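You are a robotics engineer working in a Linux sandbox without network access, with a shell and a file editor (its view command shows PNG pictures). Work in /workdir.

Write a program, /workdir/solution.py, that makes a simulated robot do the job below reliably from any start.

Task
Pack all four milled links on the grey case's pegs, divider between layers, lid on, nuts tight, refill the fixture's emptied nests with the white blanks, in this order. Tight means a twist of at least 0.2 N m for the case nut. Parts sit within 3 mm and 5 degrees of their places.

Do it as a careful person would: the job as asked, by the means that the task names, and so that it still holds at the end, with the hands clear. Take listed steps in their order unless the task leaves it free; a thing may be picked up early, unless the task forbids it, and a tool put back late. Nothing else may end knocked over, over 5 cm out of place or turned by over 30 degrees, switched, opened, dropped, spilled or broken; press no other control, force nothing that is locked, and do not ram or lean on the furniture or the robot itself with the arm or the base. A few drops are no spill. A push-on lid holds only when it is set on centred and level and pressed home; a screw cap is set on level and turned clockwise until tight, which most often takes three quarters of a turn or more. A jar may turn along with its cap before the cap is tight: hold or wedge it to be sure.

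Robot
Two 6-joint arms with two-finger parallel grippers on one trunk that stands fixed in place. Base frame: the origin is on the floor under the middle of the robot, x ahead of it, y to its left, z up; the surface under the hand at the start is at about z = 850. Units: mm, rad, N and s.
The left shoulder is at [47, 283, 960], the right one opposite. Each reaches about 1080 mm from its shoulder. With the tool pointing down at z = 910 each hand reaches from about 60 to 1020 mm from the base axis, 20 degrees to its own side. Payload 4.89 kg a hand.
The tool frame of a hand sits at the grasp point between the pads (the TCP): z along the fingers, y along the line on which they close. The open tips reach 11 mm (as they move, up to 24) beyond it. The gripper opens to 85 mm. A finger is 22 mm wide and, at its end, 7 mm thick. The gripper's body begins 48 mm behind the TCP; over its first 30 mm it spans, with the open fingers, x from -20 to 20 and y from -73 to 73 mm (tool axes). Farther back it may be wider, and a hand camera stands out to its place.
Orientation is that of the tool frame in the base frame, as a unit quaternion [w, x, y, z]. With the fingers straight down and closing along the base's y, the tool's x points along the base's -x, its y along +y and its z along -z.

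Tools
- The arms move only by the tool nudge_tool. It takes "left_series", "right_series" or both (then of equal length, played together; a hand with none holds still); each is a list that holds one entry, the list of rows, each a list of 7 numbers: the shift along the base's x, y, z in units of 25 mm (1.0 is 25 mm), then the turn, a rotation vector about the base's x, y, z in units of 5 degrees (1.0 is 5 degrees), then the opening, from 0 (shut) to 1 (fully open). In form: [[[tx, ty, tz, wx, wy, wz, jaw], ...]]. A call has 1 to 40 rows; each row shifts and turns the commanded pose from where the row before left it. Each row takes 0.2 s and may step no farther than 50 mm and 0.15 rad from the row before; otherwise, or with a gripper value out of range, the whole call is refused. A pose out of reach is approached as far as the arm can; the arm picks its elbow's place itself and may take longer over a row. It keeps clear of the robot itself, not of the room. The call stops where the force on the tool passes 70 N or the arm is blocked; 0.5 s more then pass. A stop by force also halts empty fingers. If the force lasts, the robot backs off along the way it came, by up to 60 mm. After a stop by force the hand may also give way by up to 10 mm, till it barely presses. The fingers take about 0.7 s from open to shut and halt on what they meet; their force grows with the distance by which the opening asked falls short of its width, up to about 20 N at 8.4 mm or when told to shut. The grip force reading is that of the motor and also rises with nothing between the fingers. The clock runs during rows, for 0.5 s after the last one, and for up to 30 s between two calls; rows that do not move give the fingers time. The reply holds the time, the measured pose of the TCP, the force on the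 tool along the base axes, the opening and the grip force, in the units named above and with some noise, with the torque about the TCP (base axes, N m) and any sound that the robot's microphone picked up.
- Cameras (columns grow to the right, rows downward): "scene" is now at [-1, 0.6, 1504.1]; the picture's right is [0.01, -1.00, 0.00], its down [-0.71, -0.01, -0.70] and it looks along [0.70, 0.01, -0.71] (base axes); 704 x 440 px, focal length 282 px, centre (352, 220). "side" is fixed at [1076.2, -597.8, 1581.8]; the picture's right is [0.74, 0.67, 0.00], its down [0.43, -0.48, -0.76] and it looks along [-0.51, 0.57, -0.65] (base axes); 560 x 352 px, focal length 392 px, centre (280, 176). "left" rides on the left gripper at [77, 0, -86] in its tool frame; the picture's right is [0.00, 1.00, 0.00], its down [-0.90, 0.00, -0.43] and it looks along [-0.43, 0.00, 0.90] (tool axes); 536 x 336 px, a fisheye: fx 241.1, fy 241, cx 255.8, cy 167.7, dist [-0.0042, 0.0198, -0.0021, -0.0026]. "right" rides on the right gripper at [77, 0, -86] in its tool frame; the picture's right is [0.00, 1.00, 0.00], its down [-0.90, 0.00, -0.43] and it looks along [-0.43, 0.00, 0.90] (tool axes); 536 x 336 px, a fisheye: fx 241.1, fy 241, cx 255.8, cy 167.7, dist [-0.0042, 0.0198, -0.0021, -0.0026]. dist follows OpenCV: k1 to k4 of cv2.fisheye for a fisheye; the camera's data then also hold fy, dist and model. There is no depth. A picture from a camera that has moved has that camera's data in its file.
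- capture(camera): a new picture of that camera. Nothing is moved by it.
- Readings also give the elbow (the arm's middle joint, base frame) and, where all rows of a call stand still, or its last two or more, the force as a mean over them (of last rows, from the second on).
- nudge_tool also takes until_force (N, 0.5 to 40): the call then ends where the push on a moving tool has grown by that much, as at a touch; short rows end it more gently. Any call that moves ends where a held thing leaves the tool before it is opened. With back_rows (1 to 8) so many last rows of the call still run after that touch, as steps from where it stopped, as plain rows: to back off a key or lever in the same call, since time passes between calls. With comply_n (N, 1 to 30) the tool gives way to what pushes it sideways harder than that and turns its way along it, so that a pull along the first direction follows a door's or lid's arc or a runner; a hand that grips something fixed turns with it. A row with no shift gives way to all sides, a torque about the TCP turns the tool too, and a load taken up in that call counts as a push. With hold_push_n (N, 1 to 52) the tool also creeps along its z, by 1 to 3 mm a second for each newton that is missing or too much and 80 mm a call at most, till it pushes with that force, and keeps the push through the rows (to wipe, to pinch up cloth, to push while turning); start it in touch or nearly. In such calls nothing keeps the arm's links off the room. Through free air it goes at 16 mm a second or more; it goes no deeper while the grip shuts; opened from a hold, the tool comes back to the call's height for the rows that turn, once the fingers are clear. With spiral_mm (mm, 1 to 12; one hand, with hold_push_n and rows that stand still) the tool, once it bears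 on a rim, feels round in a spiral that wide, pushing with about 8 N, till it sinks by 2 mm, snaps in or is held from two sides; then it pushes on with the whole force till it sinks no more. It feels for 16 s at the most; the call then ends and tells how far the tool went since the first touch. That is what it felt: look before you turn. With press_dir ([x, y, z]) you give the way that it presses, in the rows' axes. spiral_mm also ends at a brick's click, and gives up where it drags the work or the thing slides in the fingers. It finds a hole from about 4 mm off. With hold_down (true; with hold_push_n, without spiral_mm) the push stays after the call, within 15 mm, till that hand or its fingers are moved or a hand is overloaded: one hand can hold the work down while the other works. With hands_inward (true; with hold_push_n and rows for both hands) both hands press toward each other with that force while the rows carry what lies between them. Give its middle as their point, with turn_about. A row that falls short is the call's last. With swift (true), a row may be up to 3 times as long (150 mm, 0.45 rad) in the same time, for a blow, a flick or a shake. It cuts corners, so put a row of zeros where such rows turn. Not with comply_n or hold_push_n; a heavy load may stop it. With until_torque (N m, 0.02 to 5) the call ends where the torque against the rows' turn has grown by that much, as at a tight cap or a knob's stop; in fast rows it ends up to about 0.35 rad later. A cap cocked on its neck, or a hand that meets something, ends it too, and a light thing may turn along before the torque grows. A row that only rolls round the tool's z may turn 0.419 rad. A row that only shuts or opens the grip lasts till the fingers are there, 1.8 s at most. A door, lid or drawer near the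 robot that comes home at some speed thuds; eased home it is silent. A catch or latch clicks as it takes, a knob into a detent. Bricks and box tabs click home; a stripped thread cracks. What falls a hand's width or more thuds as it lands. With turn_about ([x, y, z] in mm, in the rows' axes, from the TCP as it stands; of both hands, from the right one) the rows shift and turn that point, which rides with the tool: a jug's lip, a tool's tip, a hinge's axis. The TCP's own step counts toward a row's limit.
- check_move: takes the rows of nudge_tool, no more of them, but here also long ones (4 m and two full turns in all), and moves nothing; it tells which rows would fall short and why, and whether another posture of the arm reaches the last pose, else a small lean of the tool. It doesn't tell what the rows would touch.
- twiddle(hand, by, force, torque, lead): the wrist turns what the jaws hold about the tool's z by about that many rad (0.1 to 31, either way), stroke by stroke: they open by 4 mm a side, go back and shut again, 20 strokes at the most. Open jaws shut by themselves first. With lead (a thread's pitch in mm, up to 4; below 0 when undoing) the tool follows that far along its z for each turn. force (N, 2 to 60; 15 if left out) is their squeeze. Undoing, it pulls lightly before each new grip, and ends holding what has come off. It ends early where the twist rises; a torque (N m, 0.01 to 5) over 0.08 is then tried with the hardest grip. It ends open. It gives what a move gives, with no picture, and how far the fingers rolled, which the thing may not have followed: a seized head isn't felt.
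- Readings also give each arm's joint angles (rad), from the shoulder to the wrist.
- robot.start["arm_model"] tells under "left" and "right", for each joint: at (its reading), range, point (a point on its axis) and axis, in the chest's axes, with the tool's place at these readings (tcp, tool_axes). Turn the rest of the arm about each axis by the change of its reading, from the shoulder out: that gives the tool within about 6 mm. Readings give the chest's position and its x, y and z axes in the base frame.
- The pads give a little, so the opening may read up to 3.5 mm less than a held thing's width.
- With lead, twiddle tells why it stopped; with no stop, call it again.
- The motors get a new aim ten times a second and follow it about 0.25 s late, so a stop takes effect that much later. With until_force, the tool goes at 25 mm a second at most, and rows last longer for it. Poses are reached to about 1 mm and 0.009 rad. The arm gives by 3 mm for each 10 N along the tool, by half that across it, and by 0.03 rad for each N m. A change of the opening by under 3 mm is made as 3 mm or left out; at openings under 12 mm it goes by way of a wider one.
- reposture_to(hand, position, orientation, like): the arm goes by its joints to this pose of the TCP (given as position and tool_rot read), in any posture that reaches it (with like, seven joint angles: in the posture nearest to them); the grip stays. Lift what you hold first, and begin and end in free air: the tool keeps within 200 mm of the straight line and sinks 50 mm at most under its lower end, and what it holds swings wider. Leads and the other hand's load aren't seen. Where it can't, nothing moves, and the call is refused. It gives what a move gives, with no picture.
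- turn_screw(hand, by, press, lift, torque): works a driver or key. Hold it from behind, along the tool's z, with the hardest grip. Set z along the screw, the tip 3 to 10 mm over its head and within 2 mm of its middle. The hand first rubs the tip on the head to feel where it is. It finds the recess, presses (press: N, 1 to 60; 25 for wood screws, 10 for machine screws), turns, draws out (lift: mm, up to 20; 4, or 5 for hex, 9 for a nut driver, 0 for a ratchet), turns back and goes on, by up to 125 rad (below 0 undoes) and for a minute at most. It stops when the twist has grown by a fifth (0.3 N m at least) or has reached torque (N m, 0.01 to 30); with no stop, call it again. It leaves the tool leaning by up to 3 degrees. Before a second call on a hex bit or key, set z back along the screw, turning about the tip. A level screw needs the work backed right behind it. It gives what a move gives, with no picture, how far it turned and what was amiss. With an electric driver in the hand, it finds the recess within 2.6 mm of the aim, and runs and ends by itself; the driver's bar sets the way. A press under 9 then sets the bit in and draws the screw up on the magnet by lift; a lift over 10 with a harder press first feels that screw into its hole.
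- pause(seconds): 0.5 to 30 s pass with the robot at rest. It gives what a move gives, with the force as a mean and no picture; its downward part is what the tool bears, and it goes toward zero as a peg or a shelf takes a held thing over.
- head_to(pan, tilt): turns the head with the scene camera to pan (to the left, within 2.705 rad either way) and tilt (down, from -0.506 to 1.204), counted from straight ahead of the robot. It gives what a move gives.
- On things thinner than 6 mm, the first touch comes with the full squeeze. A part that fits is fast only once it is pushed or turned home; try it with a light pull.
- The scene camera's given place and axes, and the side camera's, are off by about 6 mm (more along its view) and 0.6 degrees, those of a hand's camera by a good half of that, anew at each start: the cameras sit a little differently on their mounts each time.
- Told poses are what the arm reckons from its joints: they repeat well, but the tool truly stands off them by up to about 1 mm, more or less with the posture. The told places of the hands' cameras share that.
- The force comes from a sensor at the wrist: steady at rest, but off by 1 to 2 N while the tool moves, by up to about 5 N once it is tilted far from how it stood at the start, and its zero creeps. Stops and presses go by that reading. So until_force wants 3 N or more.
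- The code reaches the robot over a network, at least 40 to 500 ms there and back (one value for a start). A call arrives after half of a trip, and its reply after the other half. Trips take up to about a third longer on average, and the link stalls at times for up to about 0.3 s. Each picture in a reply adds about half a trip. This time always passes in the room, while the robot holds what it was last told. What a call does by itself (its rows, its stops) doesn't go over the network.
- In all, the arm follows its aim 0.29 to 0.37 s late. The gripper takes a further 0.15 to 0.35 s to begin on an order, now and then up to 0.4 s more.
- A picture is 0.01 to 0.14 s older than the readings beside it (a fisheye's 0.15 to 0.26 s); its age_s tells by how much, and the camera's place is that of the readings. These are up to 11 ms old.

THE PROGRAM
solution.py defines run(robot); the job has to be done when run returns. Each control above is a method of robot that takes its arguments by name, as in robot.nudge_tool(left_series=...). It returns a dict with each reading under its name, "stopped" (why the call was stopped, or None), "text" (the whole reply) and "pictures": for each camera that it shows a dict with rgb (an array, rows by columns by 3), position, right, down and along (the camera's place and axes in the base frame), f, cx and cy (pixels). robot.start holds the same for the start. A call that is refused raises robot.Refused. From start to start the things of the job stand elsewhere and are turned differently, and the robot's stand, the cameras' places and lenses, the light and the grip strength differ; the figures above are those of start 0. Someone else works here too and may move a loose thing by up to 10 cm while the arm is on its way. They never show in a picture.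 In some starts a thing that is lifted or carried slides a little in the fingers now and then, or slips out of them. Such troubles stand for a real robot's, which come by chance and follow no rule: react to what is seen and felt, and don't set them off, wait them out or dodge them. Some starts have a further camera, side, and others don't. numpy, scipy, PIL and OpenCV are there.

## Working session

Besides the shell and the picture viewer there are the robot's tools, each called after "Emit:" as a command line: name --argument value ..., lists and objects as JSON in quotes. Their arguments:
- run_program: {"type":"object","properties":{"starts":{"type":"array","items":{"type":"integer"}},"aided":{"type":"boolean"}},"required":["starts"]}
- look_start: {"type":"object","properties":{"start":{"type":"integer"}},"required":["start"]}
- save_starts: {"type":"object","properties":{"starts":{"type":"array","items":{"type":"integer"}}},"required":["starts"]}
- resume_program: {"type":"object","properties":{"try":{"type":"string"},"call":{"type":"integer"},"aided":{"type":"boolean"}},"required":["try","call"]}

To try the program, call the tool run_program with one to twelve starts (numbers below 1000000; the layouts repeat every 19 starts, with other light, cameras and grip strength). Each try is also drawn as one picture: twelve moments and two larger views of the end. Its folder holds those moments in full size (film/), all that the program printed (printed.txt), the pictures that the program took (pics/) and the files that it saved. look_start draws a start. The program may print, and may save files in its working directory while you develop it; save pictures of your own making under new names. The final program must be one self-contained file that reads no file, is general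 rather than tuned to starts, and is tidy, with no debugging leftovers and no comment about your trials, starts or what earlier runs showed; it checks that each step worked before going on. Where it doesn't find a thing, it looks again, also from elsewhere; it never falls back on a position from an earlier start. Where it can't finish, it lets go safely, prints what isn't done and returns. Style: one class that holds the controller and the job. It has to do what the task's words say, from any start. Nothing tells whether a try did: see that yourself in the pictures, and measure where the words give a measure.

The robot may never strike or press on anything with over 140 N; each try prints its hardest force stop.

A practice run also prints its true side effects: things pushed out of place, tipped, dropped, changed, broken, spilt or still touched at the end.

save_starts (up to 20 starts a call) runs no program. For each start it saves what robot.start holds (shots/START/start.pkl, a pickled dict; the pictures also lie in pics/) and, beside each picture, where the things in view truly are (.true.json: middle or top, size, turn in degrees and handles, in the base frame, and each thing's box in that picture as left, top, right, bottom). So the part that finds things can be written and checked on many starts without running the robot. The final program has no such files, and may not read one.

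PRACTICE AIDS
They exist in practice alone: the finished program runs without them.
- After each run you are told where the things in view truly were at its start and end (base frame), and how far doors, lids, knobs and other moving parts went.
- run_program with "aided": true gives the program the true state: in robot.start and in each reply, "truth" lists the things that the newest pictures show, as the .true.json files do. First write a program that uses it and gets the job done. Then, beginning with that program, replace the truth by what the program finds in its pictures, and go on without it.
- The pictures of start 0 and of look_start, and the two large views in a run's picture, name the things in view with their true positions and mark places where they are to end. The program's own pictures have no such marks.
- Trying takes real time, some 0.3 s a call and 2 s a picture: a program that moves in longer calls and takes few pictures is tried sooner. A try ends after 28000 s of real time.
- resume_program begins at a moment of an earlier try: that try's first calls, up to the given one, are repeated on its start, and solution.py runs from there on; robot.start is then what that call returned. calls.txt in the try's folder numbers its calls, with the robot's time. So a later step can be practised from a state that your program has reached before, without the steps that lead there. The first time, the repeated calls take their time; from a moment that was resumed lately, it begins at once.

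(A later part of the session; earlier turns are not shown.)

```bash
cd /workdir; ls; cat src/1_head.py
```

```text
base.py
calL0.npy
dev.py
geo.py
geo2.py
kin.py
lay.py
mont.py
pics
runs
shots
solution.py
src
start0
t1.py
t2.py
v
vis.py
"""Packs the four milled links into their case, closes it and refills the fixture.

Every part is found by matching a model of its edges to the hand cameras' pictures. Before a part
is set down, it and its place are measured in one and the same picture, so that the errors of arm
and camera cancel; the last millimetre is found by feel. Lengths are in mm and angles in degrees
unless a name says otherwise; poses are 4 x 4 matrices in the base frame. A part's own frame has
its origin in the middle of its underside and x along its length.
"""
import itertools
from types import SimpleNamespace

import cv2
import numpy as np
from scipy import fft, ndimage, optimize
from scipy.spatial.transform import Rotation

HANDS = ("left", "right")
SIDE = {"left": 1, "right": -1}
BENCH_Z = 850.0
FULL_OPENING = 85.3
UP = (0.0, 0.0, 1.0)

# Length, width and height of the parts.
SIZE = {
    "link": (100, 32, 16), "blank": (100, 32, 16), "divider": (134, 104, 4),
    "lid": (142, 112, 4), "nut": (26, 26, 16), "case": (142, 112, 43),
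}
GRIP_WIDTH = {"link": 32, "blank": 32, "divider": 14, "lid": 60, "nut": 26}
CASE_FLOOR, CASE_RIM, STUD_TOP, STUD_X = 4.0, 43.0, 59.0, 82.0
PEG_X, PEG_Y, PEG_HEIGHT, KNOB_Y = 29.0, 34.0, 7.0, 36.0
TRAY_FLOOR = 4.0
NEST_FLOOR, NEST_WALL, NEST_PITCH, FIXTURE_TOP = 77.0, 20.0, 356.0, 101.0
NEST_FINGER_GAP = {"right nest": -6.5, "left nest": -11.5}

# How far a pose may stray from its first guess: shifts in mm, turns in degrees.
RESTING = (20, 20, 1.0, 0.1, 0.1, 10)
ON_UNKNOWN_LEVEL = (20, 20, 3.0, 0.1, 0.1, 10)
IN_HAND = (5, 5, 3.0, 1.5, 1.5, 5)

# Columns of an edge model, and the roles of its points.
POINT, TANGENT, FACING, BRIGHTER, ROLE = slice(0, 3), slice(3, 6), slice(6, 9), 9, 10
OUTLINE, HOLE, DETAIL = 0, 1, 2


def frame(x=0.0, y=0.0, z=0.0, yaw=0.0):
    pose = turn((0, 0, yaw))
    pose[:3, 3] = x, y, z
    return pose


def turn(degrees):
    pose = np.eye(4)
    pose[:3, :3] = cv2.Rodrigues(np.radians(np.asarray(degrees, float)))[0]
    return pose


def small_move(six):
    pose = turn(six[3:])
    pose[:3, 3] = six[:3]
    return pose


def six_of(pose):
    return np.r_[pose[:3, 3], Rotation.from_matrix(pose[:3, :3]).as_rotvec(degrees=True)]


def shifted(pose, x=0.0, y=0.0, z=0.0):
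    return frame(x, y, z) @ pose


def carried(pose, points):
    return np.asarray(points, float) @ pose[:3, :3].T + pose[:3, 3]


def yaw_of(pose):
    return float(np.degrees(np.arctan2(-pose[0, 1], pose[1, 1])))


def tilt_of(pose):
    return float(np.degrees(np.arccos(min(1.0, abs(pose[2, 2])))))


def levelled(pose):
    return frame(*pose[:3, 3], yaw_of(pose))


def apart(a, b):
    return float(np.linalg.norm(a[:2, 3] - b[:2, 3]))


def twist_between(a, b):
    """The turn about the vertical between two poses of a part whose ends are alike."""
    return (yaw_of(a) - yaw_of(b) + 90) % 180 - 90


def tool_pose(x, y, z, yaw=0.0, lean=0.0):
    """The fingers point down; a lean brings the camera over them and the wrist the other way."""
    return frame(x, y, z, yaw) @ turn((0, 180 + lean, 0))


def tip_reach(width):
    """How far the fingertips reach beyond the TCP at this opening."""
    return float(np.interp(width, (13, 25, 32, 38, 51, 65, 85), (25, 24.6, 24, 23.4, 21.3, 18.3, 11.5)))


def box_corners(xs, ys, zs):
    return np.array(list(itertools.product(xs, ys, zs)), float)


def edge(a, b, z, brighter=1, role=OUTLINE, facing=UP, margin=0.0, step=4.0):
    """Points on a level edge; brighter tells whether its left side tends to be the brighter one."""
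    a, b = np.array([*a, z], float), np.array([*b, z], float)
    length = np.linalg.norm(b - a)
    tangent = (b - a) / length
    count = max(2, round((length - 2 * margin) / step))
    along = margin + (np.arange(count) + 0.5) * (length - 2 * margin) / count
    return np.c_[a + along[:, None] * tangent, np.tile([*tangent, *facing, brighter, role], (count, 1))]


def rectangle(xs, ys, z, brighter=1, role=OUTLINE, margin=1.5, step=4.0, foot=False):
    """The edges of a top face, or those at the foot of a block, which show from their own side."""
    (x0, x1), (y0, y1) = sorted(xs), sorted(ys)
    corners = [(x0, y0), (x1, y0), (x1, y1), (x0, y1), (x0, y0)]
    outward = [(0, -1, 0), (1, 0, 0), (0, 1, 0), (-1, 0, 0)]
    return np.vstack([edge(corners[i], corners[i + 1], z, brighter, role, outward[i] if foot else UP, margin, step)
                      for i in range(4)])


def circle(x, y, z, radius, brighter=1, role=OUTLINE, count=16, foot=False):
    angle = np.linspace(0, 2 * np.pi, count, endpoint=False)
    cos, sin, one = np.cos(angle), np.sin(angle), np.ones(count)
    facing = np.c_[cos, sin, 0 * one] if foot else np.tile(UP, (count, 1))
    return np.c_[x + radius * cos, y + radius * sin, z * one, -sin, cos, 0 * one, facing, brighter * one, role * one]


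def eared_outline(z, ear_end):
    """The outline that case and lid share: a plate with an ear at each end."""
    plate = rectangle((-71, 71), (-56, 56), z, margin=7)
    ears = [rectangle((s * 66, s * ear_end), (-11, 11), z, margin=5, step=2.0) for s in (1, -1)]
    return np.vstack([plate[np.abs(plate[:, 1]) > 13]] + [e[np.abs(e[:, 0]) > 73] for e in ears])


def nest_model(out, plate_hole, blocks):
    """One end of the fixture, seen from the floor of its near nest; out is the way to that end."""
    plate_end = out * (plate_hole + 25)
    parts = [circle(x, out * plate_hole, 0.4, 4.5, -1, HOLE) for x in (-0.7, 65.5)]
    parts += [circle(x, out * 59.05, 19.5, 5.9, -1, HOLE) for x in (-7.7, 66.7)]
    parts += [edge((x, out * 78), (x, plate_end), 0.4, 0, margin=3) for x in (-24.4, 90.5)]
    parts += [edge((-24.4, plate_end), (90.5, plate_end), 0.4, 0, margin=3),
              edge((-25.6, out * 67.9), (86, out * 67.9), 19.5, 0, margin=3),
              rectangle((-51.8, -39), (-43.6, 53.1), 15.7),
              rectangle((43, 75), (-50, 50), 16, 0)]
    parts += [circle(29.5, y, 14.2, 6.5, 0) for y in blocks]
    return np.vstack(parts)


def build_models():
    bar = [rectangle((-50, 50), (-16, 16), 16, step=3.0),
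           rectangle((-50, 50), (-16, 16), 0, 0, DETAIL, step=6.0, foot=True)]
    pegs = list(itertools.product((PEG_X, -PEG_X), (PEG_Y, -PEG_Y)))
    return {
        "blank": np.vstack(bar),
        "link": np.vstack(bar[:1] + [circle(s * PEG_Y, 0, 16, 3.85, -1, HOLE, 20) for s in (1, -1)]),
        "divider": np.vstack([rectangle((-67, 67), (-52, 52), 4, margin=5)]
                             + [circle(0, s * KNOB_Y, 20, 6.9, 0, DETAIL, 20) for s in (1, -1)]
                             + [circle(x, y, 10, 2.5, 0, DETAIL, 8) for x, y in pegs]),
        "lid": np.vstack([eared_outline(4, 94), rectangle((-30, 30), (-7, 7), 21, -1, DETAIL, 3, 6.0)]
                         + [circle(s * STUD_X, 0, 4, 3.4, -1, HOLE) for s in (1, -1)]),
        "case": np.vstack([eared_outline(CASE_RIM, 93), rectangle((-68, 68), (-53, 53), CASE_RIM, -1, margin=5)]),
        "nut": np.vstack([circle(0, 0, 16, 12.9, 1, OUTLINE, 36), circle(0, 0, 16, 2.9, -1, HOLE),
                          circle(0, 0, 0, 12.9, 1, DETAIL, 24, foot=True)]),
        "right nest": nest_model(-1, 96.6, (23.5, -36.5)),
        "left nest": nest_model(1, 107.5, (20, -42)),
    }


MODELS = build_models()
CAMERA_MOUNT = frame(77, 0, -86) @ turn((0, -25.5, 0)) @ turn((0, 0, 90))


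class LinkPacker:
    """The controller and the job. A step that cannot go on raises RuntimeError."""

    def __init__(self, robot):
        self.robot = robot
        self.readings = dict(robot.start)
        self.jaw = {hand: 1.0 for hand in HANDS}
        self.mount_error = {hand: np.eye(4) for hand in HANDS}
        self.bench = {hand: BENCH_Z for hand in HANDS}
        self.held = {hand: None for hand in HANDS}
        self.overviews = []
        self.case = None
        self.nests = {}
        self.packed = []
        self.free_spots = []
```

```bash
cd /workdir; cat src/2_vision.py
```

```text
    # ------------------------------------------------------------------ pictures

    def look(self, hand):
        return self.view_of(hand, self.robot.capture(camera=hand)["pictures"][hand], self.width(hand))

    def view_of(self, hand, picture, width):
        """A picture with its camera's corrected pose and a map of the pixels that show the room."""
        told = np.eye(4)
        u, _, vt = np.linalg.svd(np.array([picture["right"], picture["down"], picture["along"]], float).T)
        told[:3, :3], told[:3, 3] = u @ vt, picture["position"]
        image = cv2.GaussianBlur(picture["rgb"].astype(np.float32), (0, 0), 0.7)
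        view = SimpleNamespace(hand=hand, lens=picture, image=image, told=told,
                               camera=told @ self.mount_error[hand], tool=told @ np.linalg.inv(CAMERA_MOUNT))
        rows, columns = np.indices(image.shape[:2])
        view.clear = np.hypot(columns - picture["cx"], rows - picture["cy"]) < 1.1 * picture["f"]
        view.clear[:3] = view.clear[-3:] = view.clear[:, :3] = view.clear[:, -3:] = False
        view = self.without(view, [carried(view.tool, solid) for solid in self.gripper_solids(width)])
        slope = np.linalg.norm(image[:, 2:] - image[:, :-2], axis=2)[view.clear[:, 1:-1]] / 2
        view.faint = float(np.clip(3.0 * np.percentile(slope, 30), 1.5, 5.0))
        return view

    @staticmethod
    def gripper_solids(width):
        """Convex pieces that cover the gripper, in the tool frame."""
        half, tip = width / 2, tip_reach(width)
        elbow_y, elbow_z = np.interp(width, (0, 85), (54, 64)), np.interp(width, (0, 85), (-58, -84))
        slices = [
            ((11.5, half, half + 7.5, tip), (11.5, half, half + 14, tip - 38)),
            ((13, half, half + 15, tip - 38), (13, half + 1, half + 32, tip - 48), (13, half + 1, half + 32, tip - 57)),
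            ((20, half + 1, half + 14, tip - 42), (20, 5, 21, -77)),
            ((14, half + 18, half + 32, tip - 51), (14, elbow_y - 12, elbow_y + 9, elbow_z)),
            ((22, 0, 42, -52), (38, 0, 42, -80)),
        ]
        return [np.vstack([box_corners((-x, 0, x), (side * y0, side * y1), (z,)) for x, y0, y1, z in piece])
                for piece in slices for side in (1, -1)]

    @staticmethod
    def part_solids(kind, pose):
        length, width, height = SIZE[kind]
        boxes = [(length, width, height)] + ([(188, 22, 4), (60, 14, 22)] if kind == "lid" else [])
        spread = np.linspace(-0.5, 0.5, 5)
        return [carried(pose, box_corners(x * spread, y * spread, (0, z))) for x, y, z in boxes]

    def without(self, view, solids):
        """The view with all that these convex solids hide left out."""
        hidden = np.zeros(view.clear.shape, np.uint8)
        for solid in solids:
            cv2.fillConvexPoly(hidden, cv2.convexHull(np.round(self.project(view, solid)).astype(np.int32)), 1)
        clear = view.clear & (cv2.dilate(hidden, np.ones((5, 5), np.uint8)) == 0)
        return SimpleNamespace(**{**vars(view), "clear": clear})

    @staticmethod
    def project(view, points):
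        local = (points - view.camera[:3, 3]) @ view.camera[:3, :3]
        lens = view.lens
        radius = np.hypot(local[..., 0], local[..., 1]) + 1e-9
        angle = np.minimum(np.arctan2(radius, local[..., 2]), 1.45)
        scale = angle * np.polyval([*lens["dist"][::-1], 1.0], angle ** 2) / radius
        return local[..., :2] * scale[..., None] * (lens["f"], lens["fy"]) + (lens["cx"], lens["cy"])

    @staticmethod
    def shows(view, pixels):
        height, width = view.clear.shape
        columns, rows = np.moveaxis(np.round(pixels).astype(int), -1, 0)
        return view.clear[np.clip(rows, 0, height - 1), np.clip(columns, 0, width - 1)]

    def colour(self, view, pose, points):
        """The median colour at these points of a part, or None where too few of them show."""
        pixels = self.project(view, carried(pose, points))
        columns, rows = np.round(pixels[self.shows(view, pixels)]).astype(int).T
        return np.median(view.image[rows, columns], axis=0) + 1.0 if len(rows) >= 3 else None

    # ------------------------------------------------------------------ edge models

    def visible_edges(self, view, model, pose, inside=None):
        """The model's points that the camera can see; inside is the case that the part lies in."""
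        points = carried(pose, model[:, POINT])
        sight = view.camera[:3, 3] - points
        facing = np.sum(sight * (model[:, FACING] @ pose[:3, :3].T), axis=1) / np.linalg.norm(sight, axis=1)
        seen = (facing > 0.15) & self.shows(view, self.project(view, points))
        if inside is not None:
            rise = (inside[2, 3] + CASE_RIM - points[:, 2:]) / sight[:, 2:]
            at_rim = carried(np.linalg.inv(inside), points + sight * rise)
            seen &= (np.abs(at_rim[:, 0]) < 66.5) & (np.abs(at_rim[:, 1]) < 51.5)
        return model[seen]

    def measure_edges(self, view, model, pose, radius):
        """For each model point: the nearest fitting edge across it, its normal and a weight."""
        points = carried(pose, model[:, POINT])
        pixels = self.project(view, points)
        along = self.project(view, points + 0.1 * model[:, TANGENT] @ pose[:3, :3].T) - pixels
        along /= np.linalg.norm(along, axis=1, keepdims=True)
        normal = np.c_[along[:, 1], -along[:, 0]]
        steps = np.arange(-radius - 0.75, radius + 0.8, 0.25)
        profiles = []
        for aside in (-0.8, 0.0, 0.8):
            at = (pixels + aside * along)[:, None] + normal[:, None] * steps[:, None]
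            profiles.append(cv2.remap(view.image, at.astype(np.float32), None, cv2.INTER_CUBIC))
        profile = sum(profiles) / 3
        slope, steps = profile[:, 4:] - profile[:, :-4], steps[2:-2]
        strength = np.linalg.norm(slope, axis=2)
        crosswise = np.linalg.norm(profiles[2] - profiles[0], axis=2)[:, 2:-2] / 1.6
        merit = np.sqrt(strength) * np.exp(-0.5 * (steps / (0.6 * radius)) ** 2)
        merit *= np.where(slope.sum(axis=2) * model[:, BRIGHTER, None] < 0, 0.5, 1.0)
        merit *= (strength > view.faint) & (crosswise < 0.6 * strength)
        merit = merit[:, 1:-1] * ((strength[:, 1:-1] >= strength[:, :-2]) & (strength[:, 1:-1] > strength[:, 2:]))
        index, best = np.arange(len(points)), merit.argmax(axis=1) + 1
        before, peak, after = (strength[index, best + k] for k in (-1, 0, 1))
        offset = steps[best] + 0.125 * np.clip((before - after) / np.minimum(before - 2 * peak + after, -1e-6), -1, 1)
        weight = (merit.max(axis=1) > 0) * np.minimum(1.0, peak / (4 * view.faint))
        return pixels + normal * offset[:, None], normal, weight

    def fit(self, view, kind, guess, freedom=RESTING, inside=None, radii=(5, 3.5, 2.5, 1.5, 1.5)):
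        """Refines a part's pose on the picture's edges and tells how well the result is borne out."""
        pose, whole = guess, MODELS[kind]
        stiffness = np.diag(1.0 / np.square(freedom))
        if kind == "nut":
            stiffness[5, 5] = 100.0
        for radius in radii:
            model = self.visible_edges(view, whole, pose, inside)
            if len(model) < 12:
                return SimpleNamespace(kind=kind, pose=guess, support=0.0, holes=0.0, seen=0.0, doubt=np.inf)
            found, normal, weight = self.measure_edges(view, model, pose, radius)

            def misses(trial):
                return np.sum((self.project(view, carried(trial, model[:, POINT])) - found) * normal, axis=1)

            miss = misses(pose)
            jacobian = np.stack([(misses(pose @ small_move(0.01 * unit)) - miss) / 0.01 for unit in np.eye(6)], axis=1)
            for _ in range(4):
                trust = weight / (1 + (4 * miss / radius) ** 2) / 0.5 ** 2
                information = jacobian.T @ (jacobian * trust[:, None]) + stiffness
                pull = jacobian.T @ (trust * miss) + stiffness @ six_of(np.linalg.inv(guess) @ pose)
                pose = pose @ small_move(-np.linalg.solve(information, pull))
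                miss = misses(pose)
        matched = (weight > 0) & (np.abs(miss) < 0.9)
        main, holes = model[:, ROLE] != DETAIL, model[:, ROLE] == HOLE
        spread = np.sqrt(np.diag(np.linalg.inv(information)))
        return SimpleNamespace(
            kind=kind, pose=pose,
            support=matched[main].sum() / max(main.sum(), 1),
            holes=matched[holes].sum() / max(holes.sum(), 1),
            seen=main.sum() / np.sum(whole[:, ROLE] != DETAIL),
            doubt=float(max(spread[0], spread[1], spread[5] * (kind != "nut"))))

    def edge_directions(self, view, xs, ys, z):
        """Edge directions on a level plane, as complex numbers of twice their angle."""
        points = np.stack(np.broadcast_arrays(xs[:, None], ys[None, :], z), axis=-1)
        pixels = self.project(view, points)
        pixels_per_cell = (xs[1] - xs[0]) * view.lens["f"] / np.linalg.norm(points - view.camera[:3, 3], axis=-1)
        plan = cv2.remap(view.image, pixels.astype(np.float32), None, cv2.INTER_LINEAR)
        slope = cv2.Sobel(plan, cv2.CV_32F, 0, 1, scale=1 / 8) + 1j * cv2.Sobel(plan, cv2.CV_32F, 1, 0, scale=1 / 8)
        energy = np.sum(np.abs(slope) ** 2, axis=2) + (1.5 * view.faint * pixels_per_cell) ** 2
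        return (np.sum(slope ** 2, axis=2) / energy * self.shows(view, pixels)).astype(np.complex64)

    def candidates(self, view, kind, centre, reach, swing, cell, count):
        """The level poses around centre at which the part's outline matches the picture best."""
        model = MODELS[kind][MODELS[kind][:, ROLE] != DETAIL]
        radius = np.hypot(model[:, 0], model[:, 1]).max()
        size = fft.next_fast_len(int(2 * (reach + radius) / cell) + 4)
        offsets = (np.arange(size) - size // 2) * cell
        xs, ys = centre[0, 3] + offsets, centre[1, 3] + offsets
        levels = np.round(model[:, 2] / 8)
        layers = [(model[levels == level], fft.fft2(self.edge_directions(
            view, xs, ys, centre[2, 3] + model[levels == level, 2].mean()))) for level in np.unique(levels)]
        steps = 0 if kind == "nut" else int(np.ceil(swing / np.degrees(1.8 * cell / radius)))
        best, best_yaw = np.full((size, size), -1.0), np.zeros((size, size))
        for yaw in yaw_of(centre) + np.linspace(-swing, swing, 2 * steps + 1) * (steps > 0):
            spin, product = np.exp(1j * np.radians(yaw)), 0
            for points, spectrum in layers:
                at = (points[:, 0] + 1j * points[:, 1]) * spin / cell
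                template = np.zeros((size, size), np.complex64)
                np.add.at(template, (np.round(at.real).astype(int), np.round(at.imag).astype(int)),
                          -((points[:, 3] + 1j * points[:, 4]) * spin) ** 2)
                product = product + spectrum * np.conj(fft.fft2(template))
            score = fft.ifft2(product).real / len(model)
            best_yaw[score > best] = yaw
            best = np.maximum(best, score)
        best[np.maximum.outer(np.abs(offsets), np.abs(offsets)) > reach] = -1
        rows, columns = np.nonzero((best == ndimage.maximum_filter(best, int(8 / cell) | 1)) & (best > 0.08))
        order = np.argsort(-best[rows, columns])[:count]
        return [frame(xs[i], ys[j], centre[2, 3], best_yaw[i, j]) for i, j in zip(rows[order], columns[order])]

    def looks_right(self, view, found):
        """Whether colours and holes agree with the kind of part that was matched."""
        kind, pose = found.kind, found.pose
        if kind not in SIZE or kind == "case":
            return True
        if kind == "link":
            return found.holes > 0.45
        length, width, height = SIZE[kind]
        spread = np.array((-0.35, -0.2, 0.2, 0.35))
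        top = self.colour(view, pose, box_corners(length * spread * (0.9 if kind == "nut" else 1), width * spread, (height,)))
        if top is None:
            return False
        red, green, blue = top
        if kind == "divider":
            return red > 1.4 * green and red > 2.0 * blue
        if kind == "nut":
            return found.holes > 0.3 and 0.95 * green < red < 1.8 * green and green > 1.5 * blue
        if kind == "lid":
            handle = self.colour(view, pose, box_corners((-20, -10, 0, 10, 20), (-2, 2), (20,)))
            return red < 1.5 * green and (handle is None or handle.sum() < 0.8 * top.sum())
        around = self.colour(view, pose, rectangle((-56, 56), (-24, 24), 0)[:, POINT])
        return (found.holes_like_link < 0.45 and around is not None and red < 1.5 * blue
                and top.sum() > 1.15 * around.sum() and around[2] / around[0] < 1.45 * blue / red)

    def search(self, view, kind, centre, reach, swing=90.0, freedom=RESTING, inside=None, count=8):
        """All parts of this kind within reach of centre, the best matched first."""
        distance = np.linalg.norm(view.camera[:3, 3] - centre[:3, 3])
        cell = float(np.clip(max(distance / 170, reach / 200), 1.0, 2.2))
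        results = []
        for guess in self.candidates(view, kind, centre, reach, swing, cell, count):
            found = self.fit(view, kind, guess, freedom, inside)
            if found.support < 0.55 or found.seen < 0.3 or found.doubt > 1.5:
                continue
            if kind == "blank":
                found.holes_like_link = self.fit(view, "link", found.pose, (0.05,) * 6, radii=(1.5,)).holes
            if self.looks_right(view, found):
                results.append(found)
        results.sort(key=lambda found: -(found.support - 0.3) * np.sqrt(found.seen))
        gap = 20 if kind in ("nut", "link", "blank") else 80
        return [a for i, a in enumerate(results) if all(apart(a.pose, b.pose) > gap for b in results[:i])]
```

```bash
cd /workdir; cat dev.py; echo ------; cat base.py; echo ------; cat kin.py; echo ------; cat mont.py; echo -----; cat t2.py; echo ----; cat solution.py
```

```text
import pickle,glob,json,sys,os,cv2,numpy as np,importlib.util,types
def loadsol(files=None):
    src=''.join(open(f).read() for f in (files or sorted(glob.glob('/workdir/src/[0-9]_*.py'))))
    m=types.ModuleType('sol'); exec(compile(src,'sol','exec'),m.__dict__); return m
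S=loadsol()
class FR:
    def __init__(s,st): s.start=st
def packer(st=None):
    return S.LinkPacker(FR(st or pickle.load(open('/workdir/shots/0/start.pkl','rb'))))
def pkl(P,f):
    d=pickle.load(open(f,'rb')); h=list(d['pictures'])[0]
    return P.view_of(h,d['pictures'][h],d['last'][h+'_gripper_width'])
def png(P,f,width=85.3):
    pic=json.load(open(f[:-4]+'.json')); pic['rgb']=cv2.imread(f)[:,:,::-1].copy(); pic['dist']=np.array(pic['dist'])
    return P.view_of('left' if 'left' in os.path.basename(f) else 'right',pic,width)
def draw(P,v,items=(),sc=2,mask=True,inside=None):
    im=cv2.resize(v.lens['rgb'][:,:,::-1],None,fx=sc,fy=sc,interpolation=cv2.INTER_CUBIC)
    if mask:
        cs,_=cv2.findContours(cv2.resize(v.clear.astype(np.uint8),None,fx=sc,fy=sc,interpolation=0),cv2.RETR_LIST,1); cv2.drawContours(im,cs,-1,(255,0,255),1)
    for it in items:
        k,T=(it.kind,it.pose) if hasattr(it,'kind') else it
        M=P.visible_edges(v,S.MODELS[k],T,inside)
        for u in P.project(v,S.carried(T,M[:,:3])): cv2.circle(im,tuple(((u*sc+(sc-1)/2)*16).astype(int)),14,(0,255,0),-1,cv2.LINE_AA,4)
    return im
def d(f): return f'{f.kind} {np.round(f.pose[:3,3],1)} yaw {S.yaw_of(f.pose):.2f} tilt {S.tilt_of(f.pose):.2f} sup {f.support:.2f} holes {f.holes:.2f} seen {f.seen:.2f} doubt {f.doubt:.2f}'
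------
import numpy as np, pickle
from scipy.spatial.transform import Rotation as Rot
DOWN=np.array([[-1.,0,0],[0,1,0],[0,0,-1]])
def Rz(d): return Rot.from_euler('z',d,degrees=True).as_matrix()
def Ry(d): return Rot.from_euler('y',d,degrees=True).as_matrix()
def Rx(d): return Rot.from_euler('x',d,degrees=True).as_matrix()
class B:
    def __init__(s,robot):
        s.r=robot; s.last=dict(robot.start); s.p={}; s.R={}; s.jaw={}; s.n=0; s.log=[]
        for h in('left','right'):
            s.sync(h); s.jaw[h]=min(1,s.last[h+'_gripper_width']/85)
    def sync(s,h):
        s.p[h]=np.array(s.last[h+'_position'],float); q=s.last[h+'_tool_rot']
        s.R[h]=Rot.from_quat([q[1],q[2],q[3],q[0]]).as_matrix()
    def go(s,h,p=None,R=None,jaw=None,step=40,still=0,show=False,**kw):
        p=s.p[h] if p is None else np.array(p,float); R=s.R[h] if R is None else R
        jaw=s.jaw[h] if jaw is None else jaw
        d=p-s.p[h]; w=Rot.from_matrix(R@s.R[h].T).as_rotvec()
        n=int(max(1,np.ceil(np.linalg.norm(d)/step),np.ceil(np.linalg.norm(w)/0.14)))
        rows=[list(d/n/25)+list(np.degrees(w)/n/5)+[jaw]]*n+[[0]*6+[jaw]]*still
        rows=[[float(x) for x in r] for r in rows]
        for i in range(0,len(rows),40):
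            r=s.r.nudge_tool(**{h+'_series':[rows[i:i+40]]},**kw); s.last.update(r)
        s.p[h]=p; s.R[h]=R; s.jaw[h]=jaw
        print(h,'go',np.round(p,1),'->',r[h+'_position'],r[h+'_wrist_force'],r[h+'_gripper_width'],r[h+'_grasp_force'],r['stopped'],list(r.get('pictures',{})))
        if show: print(r['text'])
        if r['stopped']: s.sync(h)
        return r
    def shot(s,h,name):
        r=s.r.capture(camera=h)
        pickle.dump(dict(r,last={k:v for k,v in s.last.items() if k!='pictures'}),open(f'{name}.pkl','wb'))
        return r
------
import numpy as np,pickle
from scipy.spatial.transform import Rotation as Rot
from base import *
st=pickle.load(open('shots/0/start.pkl','rb'))
def fk(h,q):
    m=st['arm_model'][h]; R=np.eye(3); t=np.zeros(3); pts=[]
    for i in range(7):
        ax=np.array(m['axis'][i]); p=np.array(m['point'][i])
        pts.append(R@p+t+[0,0,960])
        if i==2: continue
        Ri=Rot.from_rotvec(ax/np.linalg.norm(ax)*(q[i]-m['at'][i])).as_matrix()
        t=R@(p-Ri@p)+t; R=R@Ri
    return R@np.array(m['tcp'])+t+[0,0,960], R@np.array(m['tool_axes']).T, pts
def arm(h,p,R):
    s=1 if h=='left' else -1
    base=np.array([60,420*s,960.]); W=p-242*R[:,2]-base
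    d=np.hypot(*W[:2]); a=np.arctan2(W[1],W[0])+s*np.arcsin(133.3/d)
    e=np.array([np.cos(a),np.sin(a),0]); n=np.array([-e[1],e[0],0])
    a5=np.cross(R[:,2],n); a5/=np.linalg.norm(a5)
    w1=W+s*133.3*n-99.7*a5
    roll=np.degrees(np.arctan2(np.cross(-a5,R[:,0])@(-R[:,2]),-a5@R[:,0]))
    return 817.2-np.linalg.norm(w1),roll,w1+base
if __name__=='__main__':
    for h in('left','right'):
        m=st['arm_model'][h]; P=np.array(m['point']); 
        p,R,_=fk(h,m['at']); print(arm(h,p,R),np.degrees(m['at'][6]),P[4]+[0,0,960], np.linalg.norm(P[3]-P[0]),np.linalg.norm(P[4]-P[3]),np.linalg.norm(P[5]-P[4]))
    for nest in [(806,101),(856,51),(906,1),(856,101),(856,1),(906,151),(806,1),(856,-49),(806,-49)]:
        o=[]
        for h,yaw in(('left',90),('right',-90)):
            o.append([ [int(arm(h,np.array([*nest,z])+0,Rz(yaw)@Ry(t)@DOWN)[0]) for z in (955,1000)] for t in (0,15,25,35,45)])
        print(nest,o)
    print(Rz(90)@Ry(25)@DOWN)
------
import sys,cv2,numpy as np,pickle
def load(f):
    if f.endswith('.pkl'):
        d=pickle.load(open(f,'rb')); return list(d['pictures'].values())[0]['rgb'][:,:,::-1].copy()
    return cv2.imread(f)
def mont(out,files,cols=2,scale=1.8):
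    ims=[load(f) if isinstance(f,str) else f for f in files]
    H=max(i.shape[0] for i in ims);W=max(i.shape[1] for i in ims)
    res=[]
    for f,i in zip(files,ims):
        c=np.zeros((H,W,3),np.uint8); c[:i.shape[0],:i.shape[1]]=i
        c=cv2.resize(c,None,fx=scale,fy=scale,interpolation=cv2.INTER_CUBIC)
        if isinstance(f,str): cv2.putText(c,f.split('/')[-1],(5,15),0,0.5,(0,255,255),1)
        res.append(c)
    while len(res)%cols: res.append(res[0]*0)
    cv2.imwrite(out,np.vstack([np.hstack(res[r:r+cols]) for r in range(0,len(res),cols)]))
if __name__=='__main__':
    mont(sys.argv[1],sys.argv[4:],int(sys.argv[2]),float(sys.argv[3]))
-----
from dev import *
import mont,time
N={'lid':'case lid','divider':'case divider','nut':'case nut','blank':'white blank','case':'link case','link':'milled link'}
t0=time.time()
for s in map(int,sys.argv[1:]):
    st=pickle.load(open(f'shots/{s}/start.pkl','rb')); P=packer(st)
    th={}
    for f in glob.glob(f'shots/{s}/pics/*.true.json'):
        for t in json.load(open(f))['things']: th[(t['name'],tuple(t.get('centre',[])))]=t
    for h in S.HANDS:
        v=P.view_of(h,st['pictures'][h],85.3); o=[]
        for k in N:
            c=S.frame(v.camera[0,3]+200,v.camera[1,3],854 if k=='link' else 850)
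            r=P.search(v,k,c,380,count=20 if k=='nut' else 10)
            for x in r:
                ds=[np.hypot(*(np.array(t['centre'][:2])-x.pose[:2,3])) for (n,_),t in th.items() if n==N[k]]
                dd=min(ds+[999]); o.append(f"{k[:3]}{'' if dd<15 else ' FALSE'+str(np.round(x.pose[:2,3]))}:{x.support:.2f}")
        print(s,h,round(v.faint,1),' '.join(o))
print(time.time()-t0)
----
import numpy as np, pickle
from scipy.spatial.transform import Rotation as Rot
DOWN=np.array([[-1.,0,0],[0,1,0],[0,0,-1]])
def Rz(d): return Rot.from_euler('z',d,degrees=True).as_matrix()
def Ry(d): return Rot.from_euler('y',d,degrees=True).as_matrix()
def Rx(d): return Rot.from_euler('x',d,degrees=True).as_matrix()
class B:
    def __init__(s,robot):
        s.r=robot; s.last=dict(robot.start); s.p={}; s.R={}; s.jaw={}; s.n=0; s.log=[]
        for h in('left','right'):
            s.sync(h); s.jaw[h]=min(1,s.last[h+'_gripper_width']/85)
    def sync(s,h):
        s.p[h]=np.array(s.last[h+'_position'],float); q=s.last[h+'_tool_rot']
        s.R[h]=Rot.from_quat([q[1],q[2],q[3],q[0]]).as_matrix()
    def go(s,h,p=None,R=None,jaw=None,step=40,still=0,show=False,**kw):
        p=s.p[h] if p is None else np.array(p,float); R=s.R[h] if R is None else R
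        jaw=s.jaw[h] if jaw is None else jaw
        d=p-s.p[h]; w=Rot.from_matrix(R@s.R[h].T).as_rotvec()
        n=int(max(1,np.ceil(np.linalg.norm(d)/step),np.ceil(np.linalg.norm(w)/0.14)))
        rows=[list(d/n/25)+list(np.degrees(w)/n/5)+[jaw]]*n+[[0]*6+[jaw]]*still
        rows=[[float(x) for x in r] for r in rows]
        for i in range(0,len(rows),40):
            r=s.r.nudge_tool(**{h+'_series':[rows[i:i+40]]},**kw); s.last.update(r)
        s.p[h]=p; s.R[h]=R; s.jaw[h]=jaw
        print(h,'go',np.round(p,1),'->',r[h+'_position'],r[h+'_wrist_force'],r[h+'_gripper_width'],r[h+'_grasp_force'],r['stopped'],list(r.get('pictures',{})))
        if show: print(r['text'])
        if r['stopped']: s.sync(h)
        return r
    def shot(s,h,name):
        r=s.r.capture(camera=h)
        pickle.dump(dict(r,last={k:v for k,v in s.last.items() if k!='pictures'}),open(f'{name}.pkl','wb'))
        return r
def run(robot):
    b=B(robot)
    def rel(h,d,still=1):
        r=robot.nudge_tool(**{h+'_series':[[[d[0]/25,d[1]/25,d[2]/25,0,0,d[3]/5,b.jaw[h]]]+[[0]*6+[b.jaw[h]]]*still]})
        return r
    b.go('right',[650,-100,960],DOWN,still=2)
    for ax in (1,0,3):
        c=0; o=[]
        for s in [1]*12+[-1]*16+[1]*8:
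            d=[0,0,0,0]; d[ax]=s*(.15 if ax<3 else .1); c+=d[ax]
            r=rel('right',d); o.append((round(c,2),round(r['right_position'][ax]-[650,-100][ax],1) if ax<3 else r['right_joint angles'][6]))
        d[ax]=-c; rel('right',d)
        print(ax,' '.join(f'{a}:{b_}' for a,b_ in o))
    for k in range(8):
        rel('right',[0,3,8,2]); r=rel('right',[0,-3+.15,-8,-2+.1]); print(k,r['right_position'],r['right_joint angles'])
```

View /workdir/start0/pics/000_side.png

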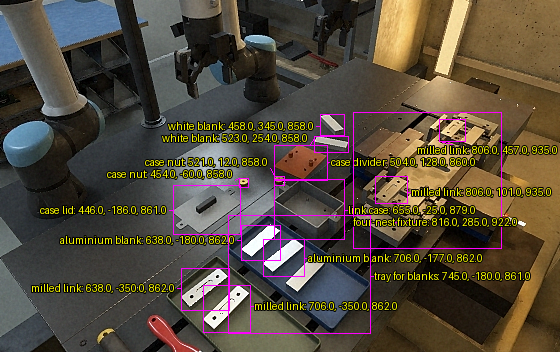

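View /workdir/start0/pics/000_scene.png

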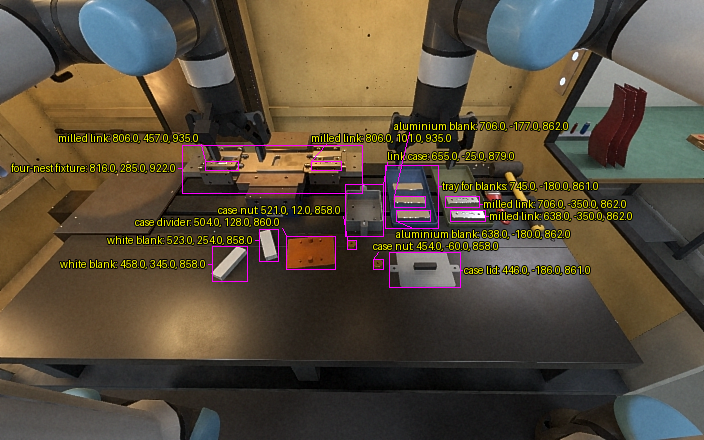

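```bash
cd /workdir; ls runs/*; ls v | head -80; cat runs/005_start0/printed.txt | cut -c1-220 | tail -40
```

```text
runs/002_start0:
calls.txt
case_hi.pkl
case_lo.pkl
case_lo90.pkl
div.pkl
film
film.png
fix.pkl
fixL_hi.pkl
fixL_lo.pkl
fixR_hi.pkl
fixR_lo.pkl
fixR_lo90.pkl
lid.pkl
nut.pkl
pics
printed.txt
scene.pkl
solution.py
tray_hi.pkl
tray_lo.pkl

runs/003_start0:
calls.txt
film
film.png
l1.pkl
l2.pkl
l3.pkl
pics
printed.txt
s1.pkl
s2.pkl
s3.pkl
solution.py

runs/004_start0:
calls.txt
case_after.pkl
case_right_0.pkl
case_right_1.pkl
case_right_2.pkl
case_right_3.pkl
case_right_4.pkl
case_right_5.pkl
div_right_0.pkl
div_right_1.pkl
div_right_2.pkl
div_right_3.pkl
film
film.png
jaw0.16.pkl
jaw0.3.pkl
jaw0.38.pkl
jaw0.45.pkl
jaw0.6.pkl
jaw0.pkl
jaw1.pkl
lid_right_0.pkl
lid_right_1.pkl
lid_right_2.pkl
lid_right_3.pkl
lid_right_4.pkl
lid_right_5.pkl
link_right_0.pkl
link_right_1.pkl
link_right_2.pkl
link_right_3.pkl
link_right_4.pkl
link_right_5.pkl
nut_right_0.pkl
nut_right_1.pkl
nut_right_2.pkl
nut_right_3.pkl
pics
printed.txt
solution.py

runs/005_start0:
L_empty0.pkl
L_empty1.pkl
L_empty2.pkl
L_empty3.pkl
L_empty4.pkl
L_empty5.pkl
L_empty6.pkl
L_empty7.pkl
L_held.pkl
L_pre.pkl
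L_view.pkl
R_empty0.pkl
R_empty1.pkl
R_empty2.pkl
R_empty3.pkl
R_empty4.pkl
R_empty5.pkl
R_empty6.pkl
R_empty7.pkl
R_held.pkl
R_pre.pkl
R_view.pkl
calls.txt
film
film.png
grip.pkl
pics
printed.txt
solution.py

runs/006_start0:
calls.txt
film
film.png
pics
printed.txt
solution.py
a.png
b.png
c.png
left go [806.  107.9 955.4] -> [806.8, 106.4, 955.3] [-0.3, -1.7, -0.9] 31.7 19.6 None []
left go [ 806.   107.9 1000.4] -> [806.6, 107.3, 1001.0] [-0.1, -1.2, -3.1] 31.7 19.9 None []
left go [ 700.   280.  1000.4] -> [700.7, 278.5, 1000.4] [0.7, -0.9, -1.6] 31.7 20.4 None []
left go [ 420.   120.  1000.4] -> [420.6, 118.9, 1000.3] [-0.2, -1.7, -3.2] 31.7 19.9 None []
left go [420.  120.  890.4] -> [420.6, 118.3, 890.6] [0.5, -1.4, -2.3] 31.7 19.9 None []
left go [420.  120.  870.4] -> [421.2, 118.3, 878.2] [-0.1, -0.8, -1.4] 31.7 20.1 stopped in row 7 (left hand): the force on the tool changed by as much as was asked; the commanded pose now lies on the row's line, as far
left go [421.2 118.3 878.2] -> [421.2, 118.3, 878.2] [-0.2, -0.9, -1.3] 42.4 0.0 None []
left go [ 420.  120. 1030.] -> [419.5, 120.8, 1029.7] [-0.6, -0.1, -1.8] 85.3 0.0 None []
left go [ 700.  280. 1030.] -> [699.8, 280.6, 1030.0] [0.1, -1.1, -1.2] 85.3 0.1 None []
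left go [ 806.   107.9 1015.4] -> [805.5, 108.0, 1015.2] [-0.2, -0.3, -1.1] 85.3 0.1 None []
left go [806.  107.9 990.4] -> [805.5, 108.1, 990.4] [0.3, -0.7, -0.8] 85.3 0.0 None []
left go [ 836.   107.9 1005.4] -> [835.7, 108.2, 1005.4] [-0.3, -0.7, -1.6] 85.3 0.0 None []
left go [ 766.   107.9 1005.4] -> [766.4, 108.4, 1005.5] [0.2, -0.7, -1.6] 85.3 0.0 None []
left go [ 806.   107.9 1005.4] -> [806.1, 108.5, 1005.2] [-1.0, -1.0, -1.1] 85.3 0.0 None []
left go [ 806.    82.9 1005.4] -> [806.0, 83.9, 1005.3] [-0.1, -0.3, -0.6] 85.3 0.0 None []
left go [ 806.    87.9 1005.4] -> [805.7, 88.8, 1005.8] [-0.5, -0.2, -1.8] 85.3 0.1 None []
left go [ 806.    87.9 1005.4] -> [805.3, 88.4, 1005.6] [0.3, -0.9, -0.9] 85.3 0.2 None []
left go [ 700.  280. 1030.] -> [699.4, 281.0, 1029.6] [0.2, -0.8, -1.5] 85.3 0.1 None []
left go [ 700.  280. 1030.] -> [699.6, 280.4, 1030.3] [0.2, 1.3, -0.3] 85.3 0.1 None []
left go [ 806.   450.1 1015.4] -> [805.3, 451.4, 1015.5] [0.0, 1.1, 0.4] 85.3 0.1 None []
left go [806.  450.1 977.4] -> [805.5, 451.1, 977.9] [-0.1, 0.5, 0.8] 43.2 0.1 None []
left go [806.  450.1 955.4] -> [806.1, 450.9, 959.4] [-0.3, 0.9, 1.0] 42.9 0.0 stopped in row 6 (left hand): the force on the tool changed by as much as was asked; the commanded pose now lies on the row's line, as far al
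left go [806.1 450.9 959.4] -> [806.2, 450.3, 960.6] [1.7, 1.1, 2.4] 31.7 19.7 None []
left go [ 806.   450.1 1000.4] -> [806.0, 450.8, 999.4] [-0.1, 0.5, -1.7] 31.7 19.7 None []
left go [ 700.   280.  1000.4] -> [699.5, 279.6, 999.8] [0.2, 1.2, -1.5] 31.7 19.7 None []
left go [ 350.   250.  1000.4] -> [349.6, 250.6, 999.8] [-0.1, 1.0, -1.1] 31.7 19.9 None []
left go [350.  250.  890.4] -> [349.6, 250.2, 890.1] [-0.1, 1.1, -1.4] 31.7 19.7 None []
left go [350.  250.  870.4] -> [349.2, 250.4, 883.5] [-0.3, 1.0, -0.3] 31.7 20.1 stopped in row 4 (left hand): the force on the tool changed by as much as was asked; the commanded pose now lies on the row's line, as far 
left go [349.2 250.4 883.5] -> [349.2, 250.4, 883.5] [-0.5, 1.2, -0.5] 42.1 0.0 None []
left go [ 350.  250. 1030.] -> [349.6, 250.0, 1030.1] [-0.2, 0.6, 1.0] 85.3 0.1 None []
left go [ 700.  280. 1030.] -> [700.8, 279.6, 1029.6] [0.4, 0.8, 0.1] 85.3 0.1 None []
left go [ 806.   450.1 1015.4] -> [806.3, 450.1, 1015.7] [0.1, 0.7, -0.4] 85.3 0.1 None []
left go [806.  450.1 990.4] -> [806.4, 449.8, 990.2] [-0.1, 0.6, 1.2] 85.3 0.0 None []
left go [ 836.   450.1 1005.4] -> [836.0, 450.0, 1005.4] [0.0, 1.0, -0.4] 85.3 0.1 None []
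left go [ 766.   450.1 1005.4] -> [767.0, 449.4, 1005.6] [0.7, 1.2, 0.2] 85.3 0.2 None []
left go [ 806.   450.1 1005.4] -> [806.9, 450.0, 1005.4] [-0.1, 1.9, -0.7] 85.3 0.1 None []
left go [ 806.   425.1 1005.4] -> [806.8, 425.2, 1005.7] [-0.2, 0.6, -0.7] 85.3 0.0 None []
left go [ 806.   430.1 1005.4] -> [806.7, 430.3, 1005.3] [0.0, 0.6, -0.9] 85.3 0.0 None []
left go [ 806.   430.1 1005.4] -> [806.3, 430.1, 1005.6] [0.5, 0.7, -1.0] 85.3 0.1 None []
left go [ 700.  280. 1030.] -> [700.3, 279.7, 1030.2] [0.4, 1.3, -0.9] 85.3 0.0 None []
```

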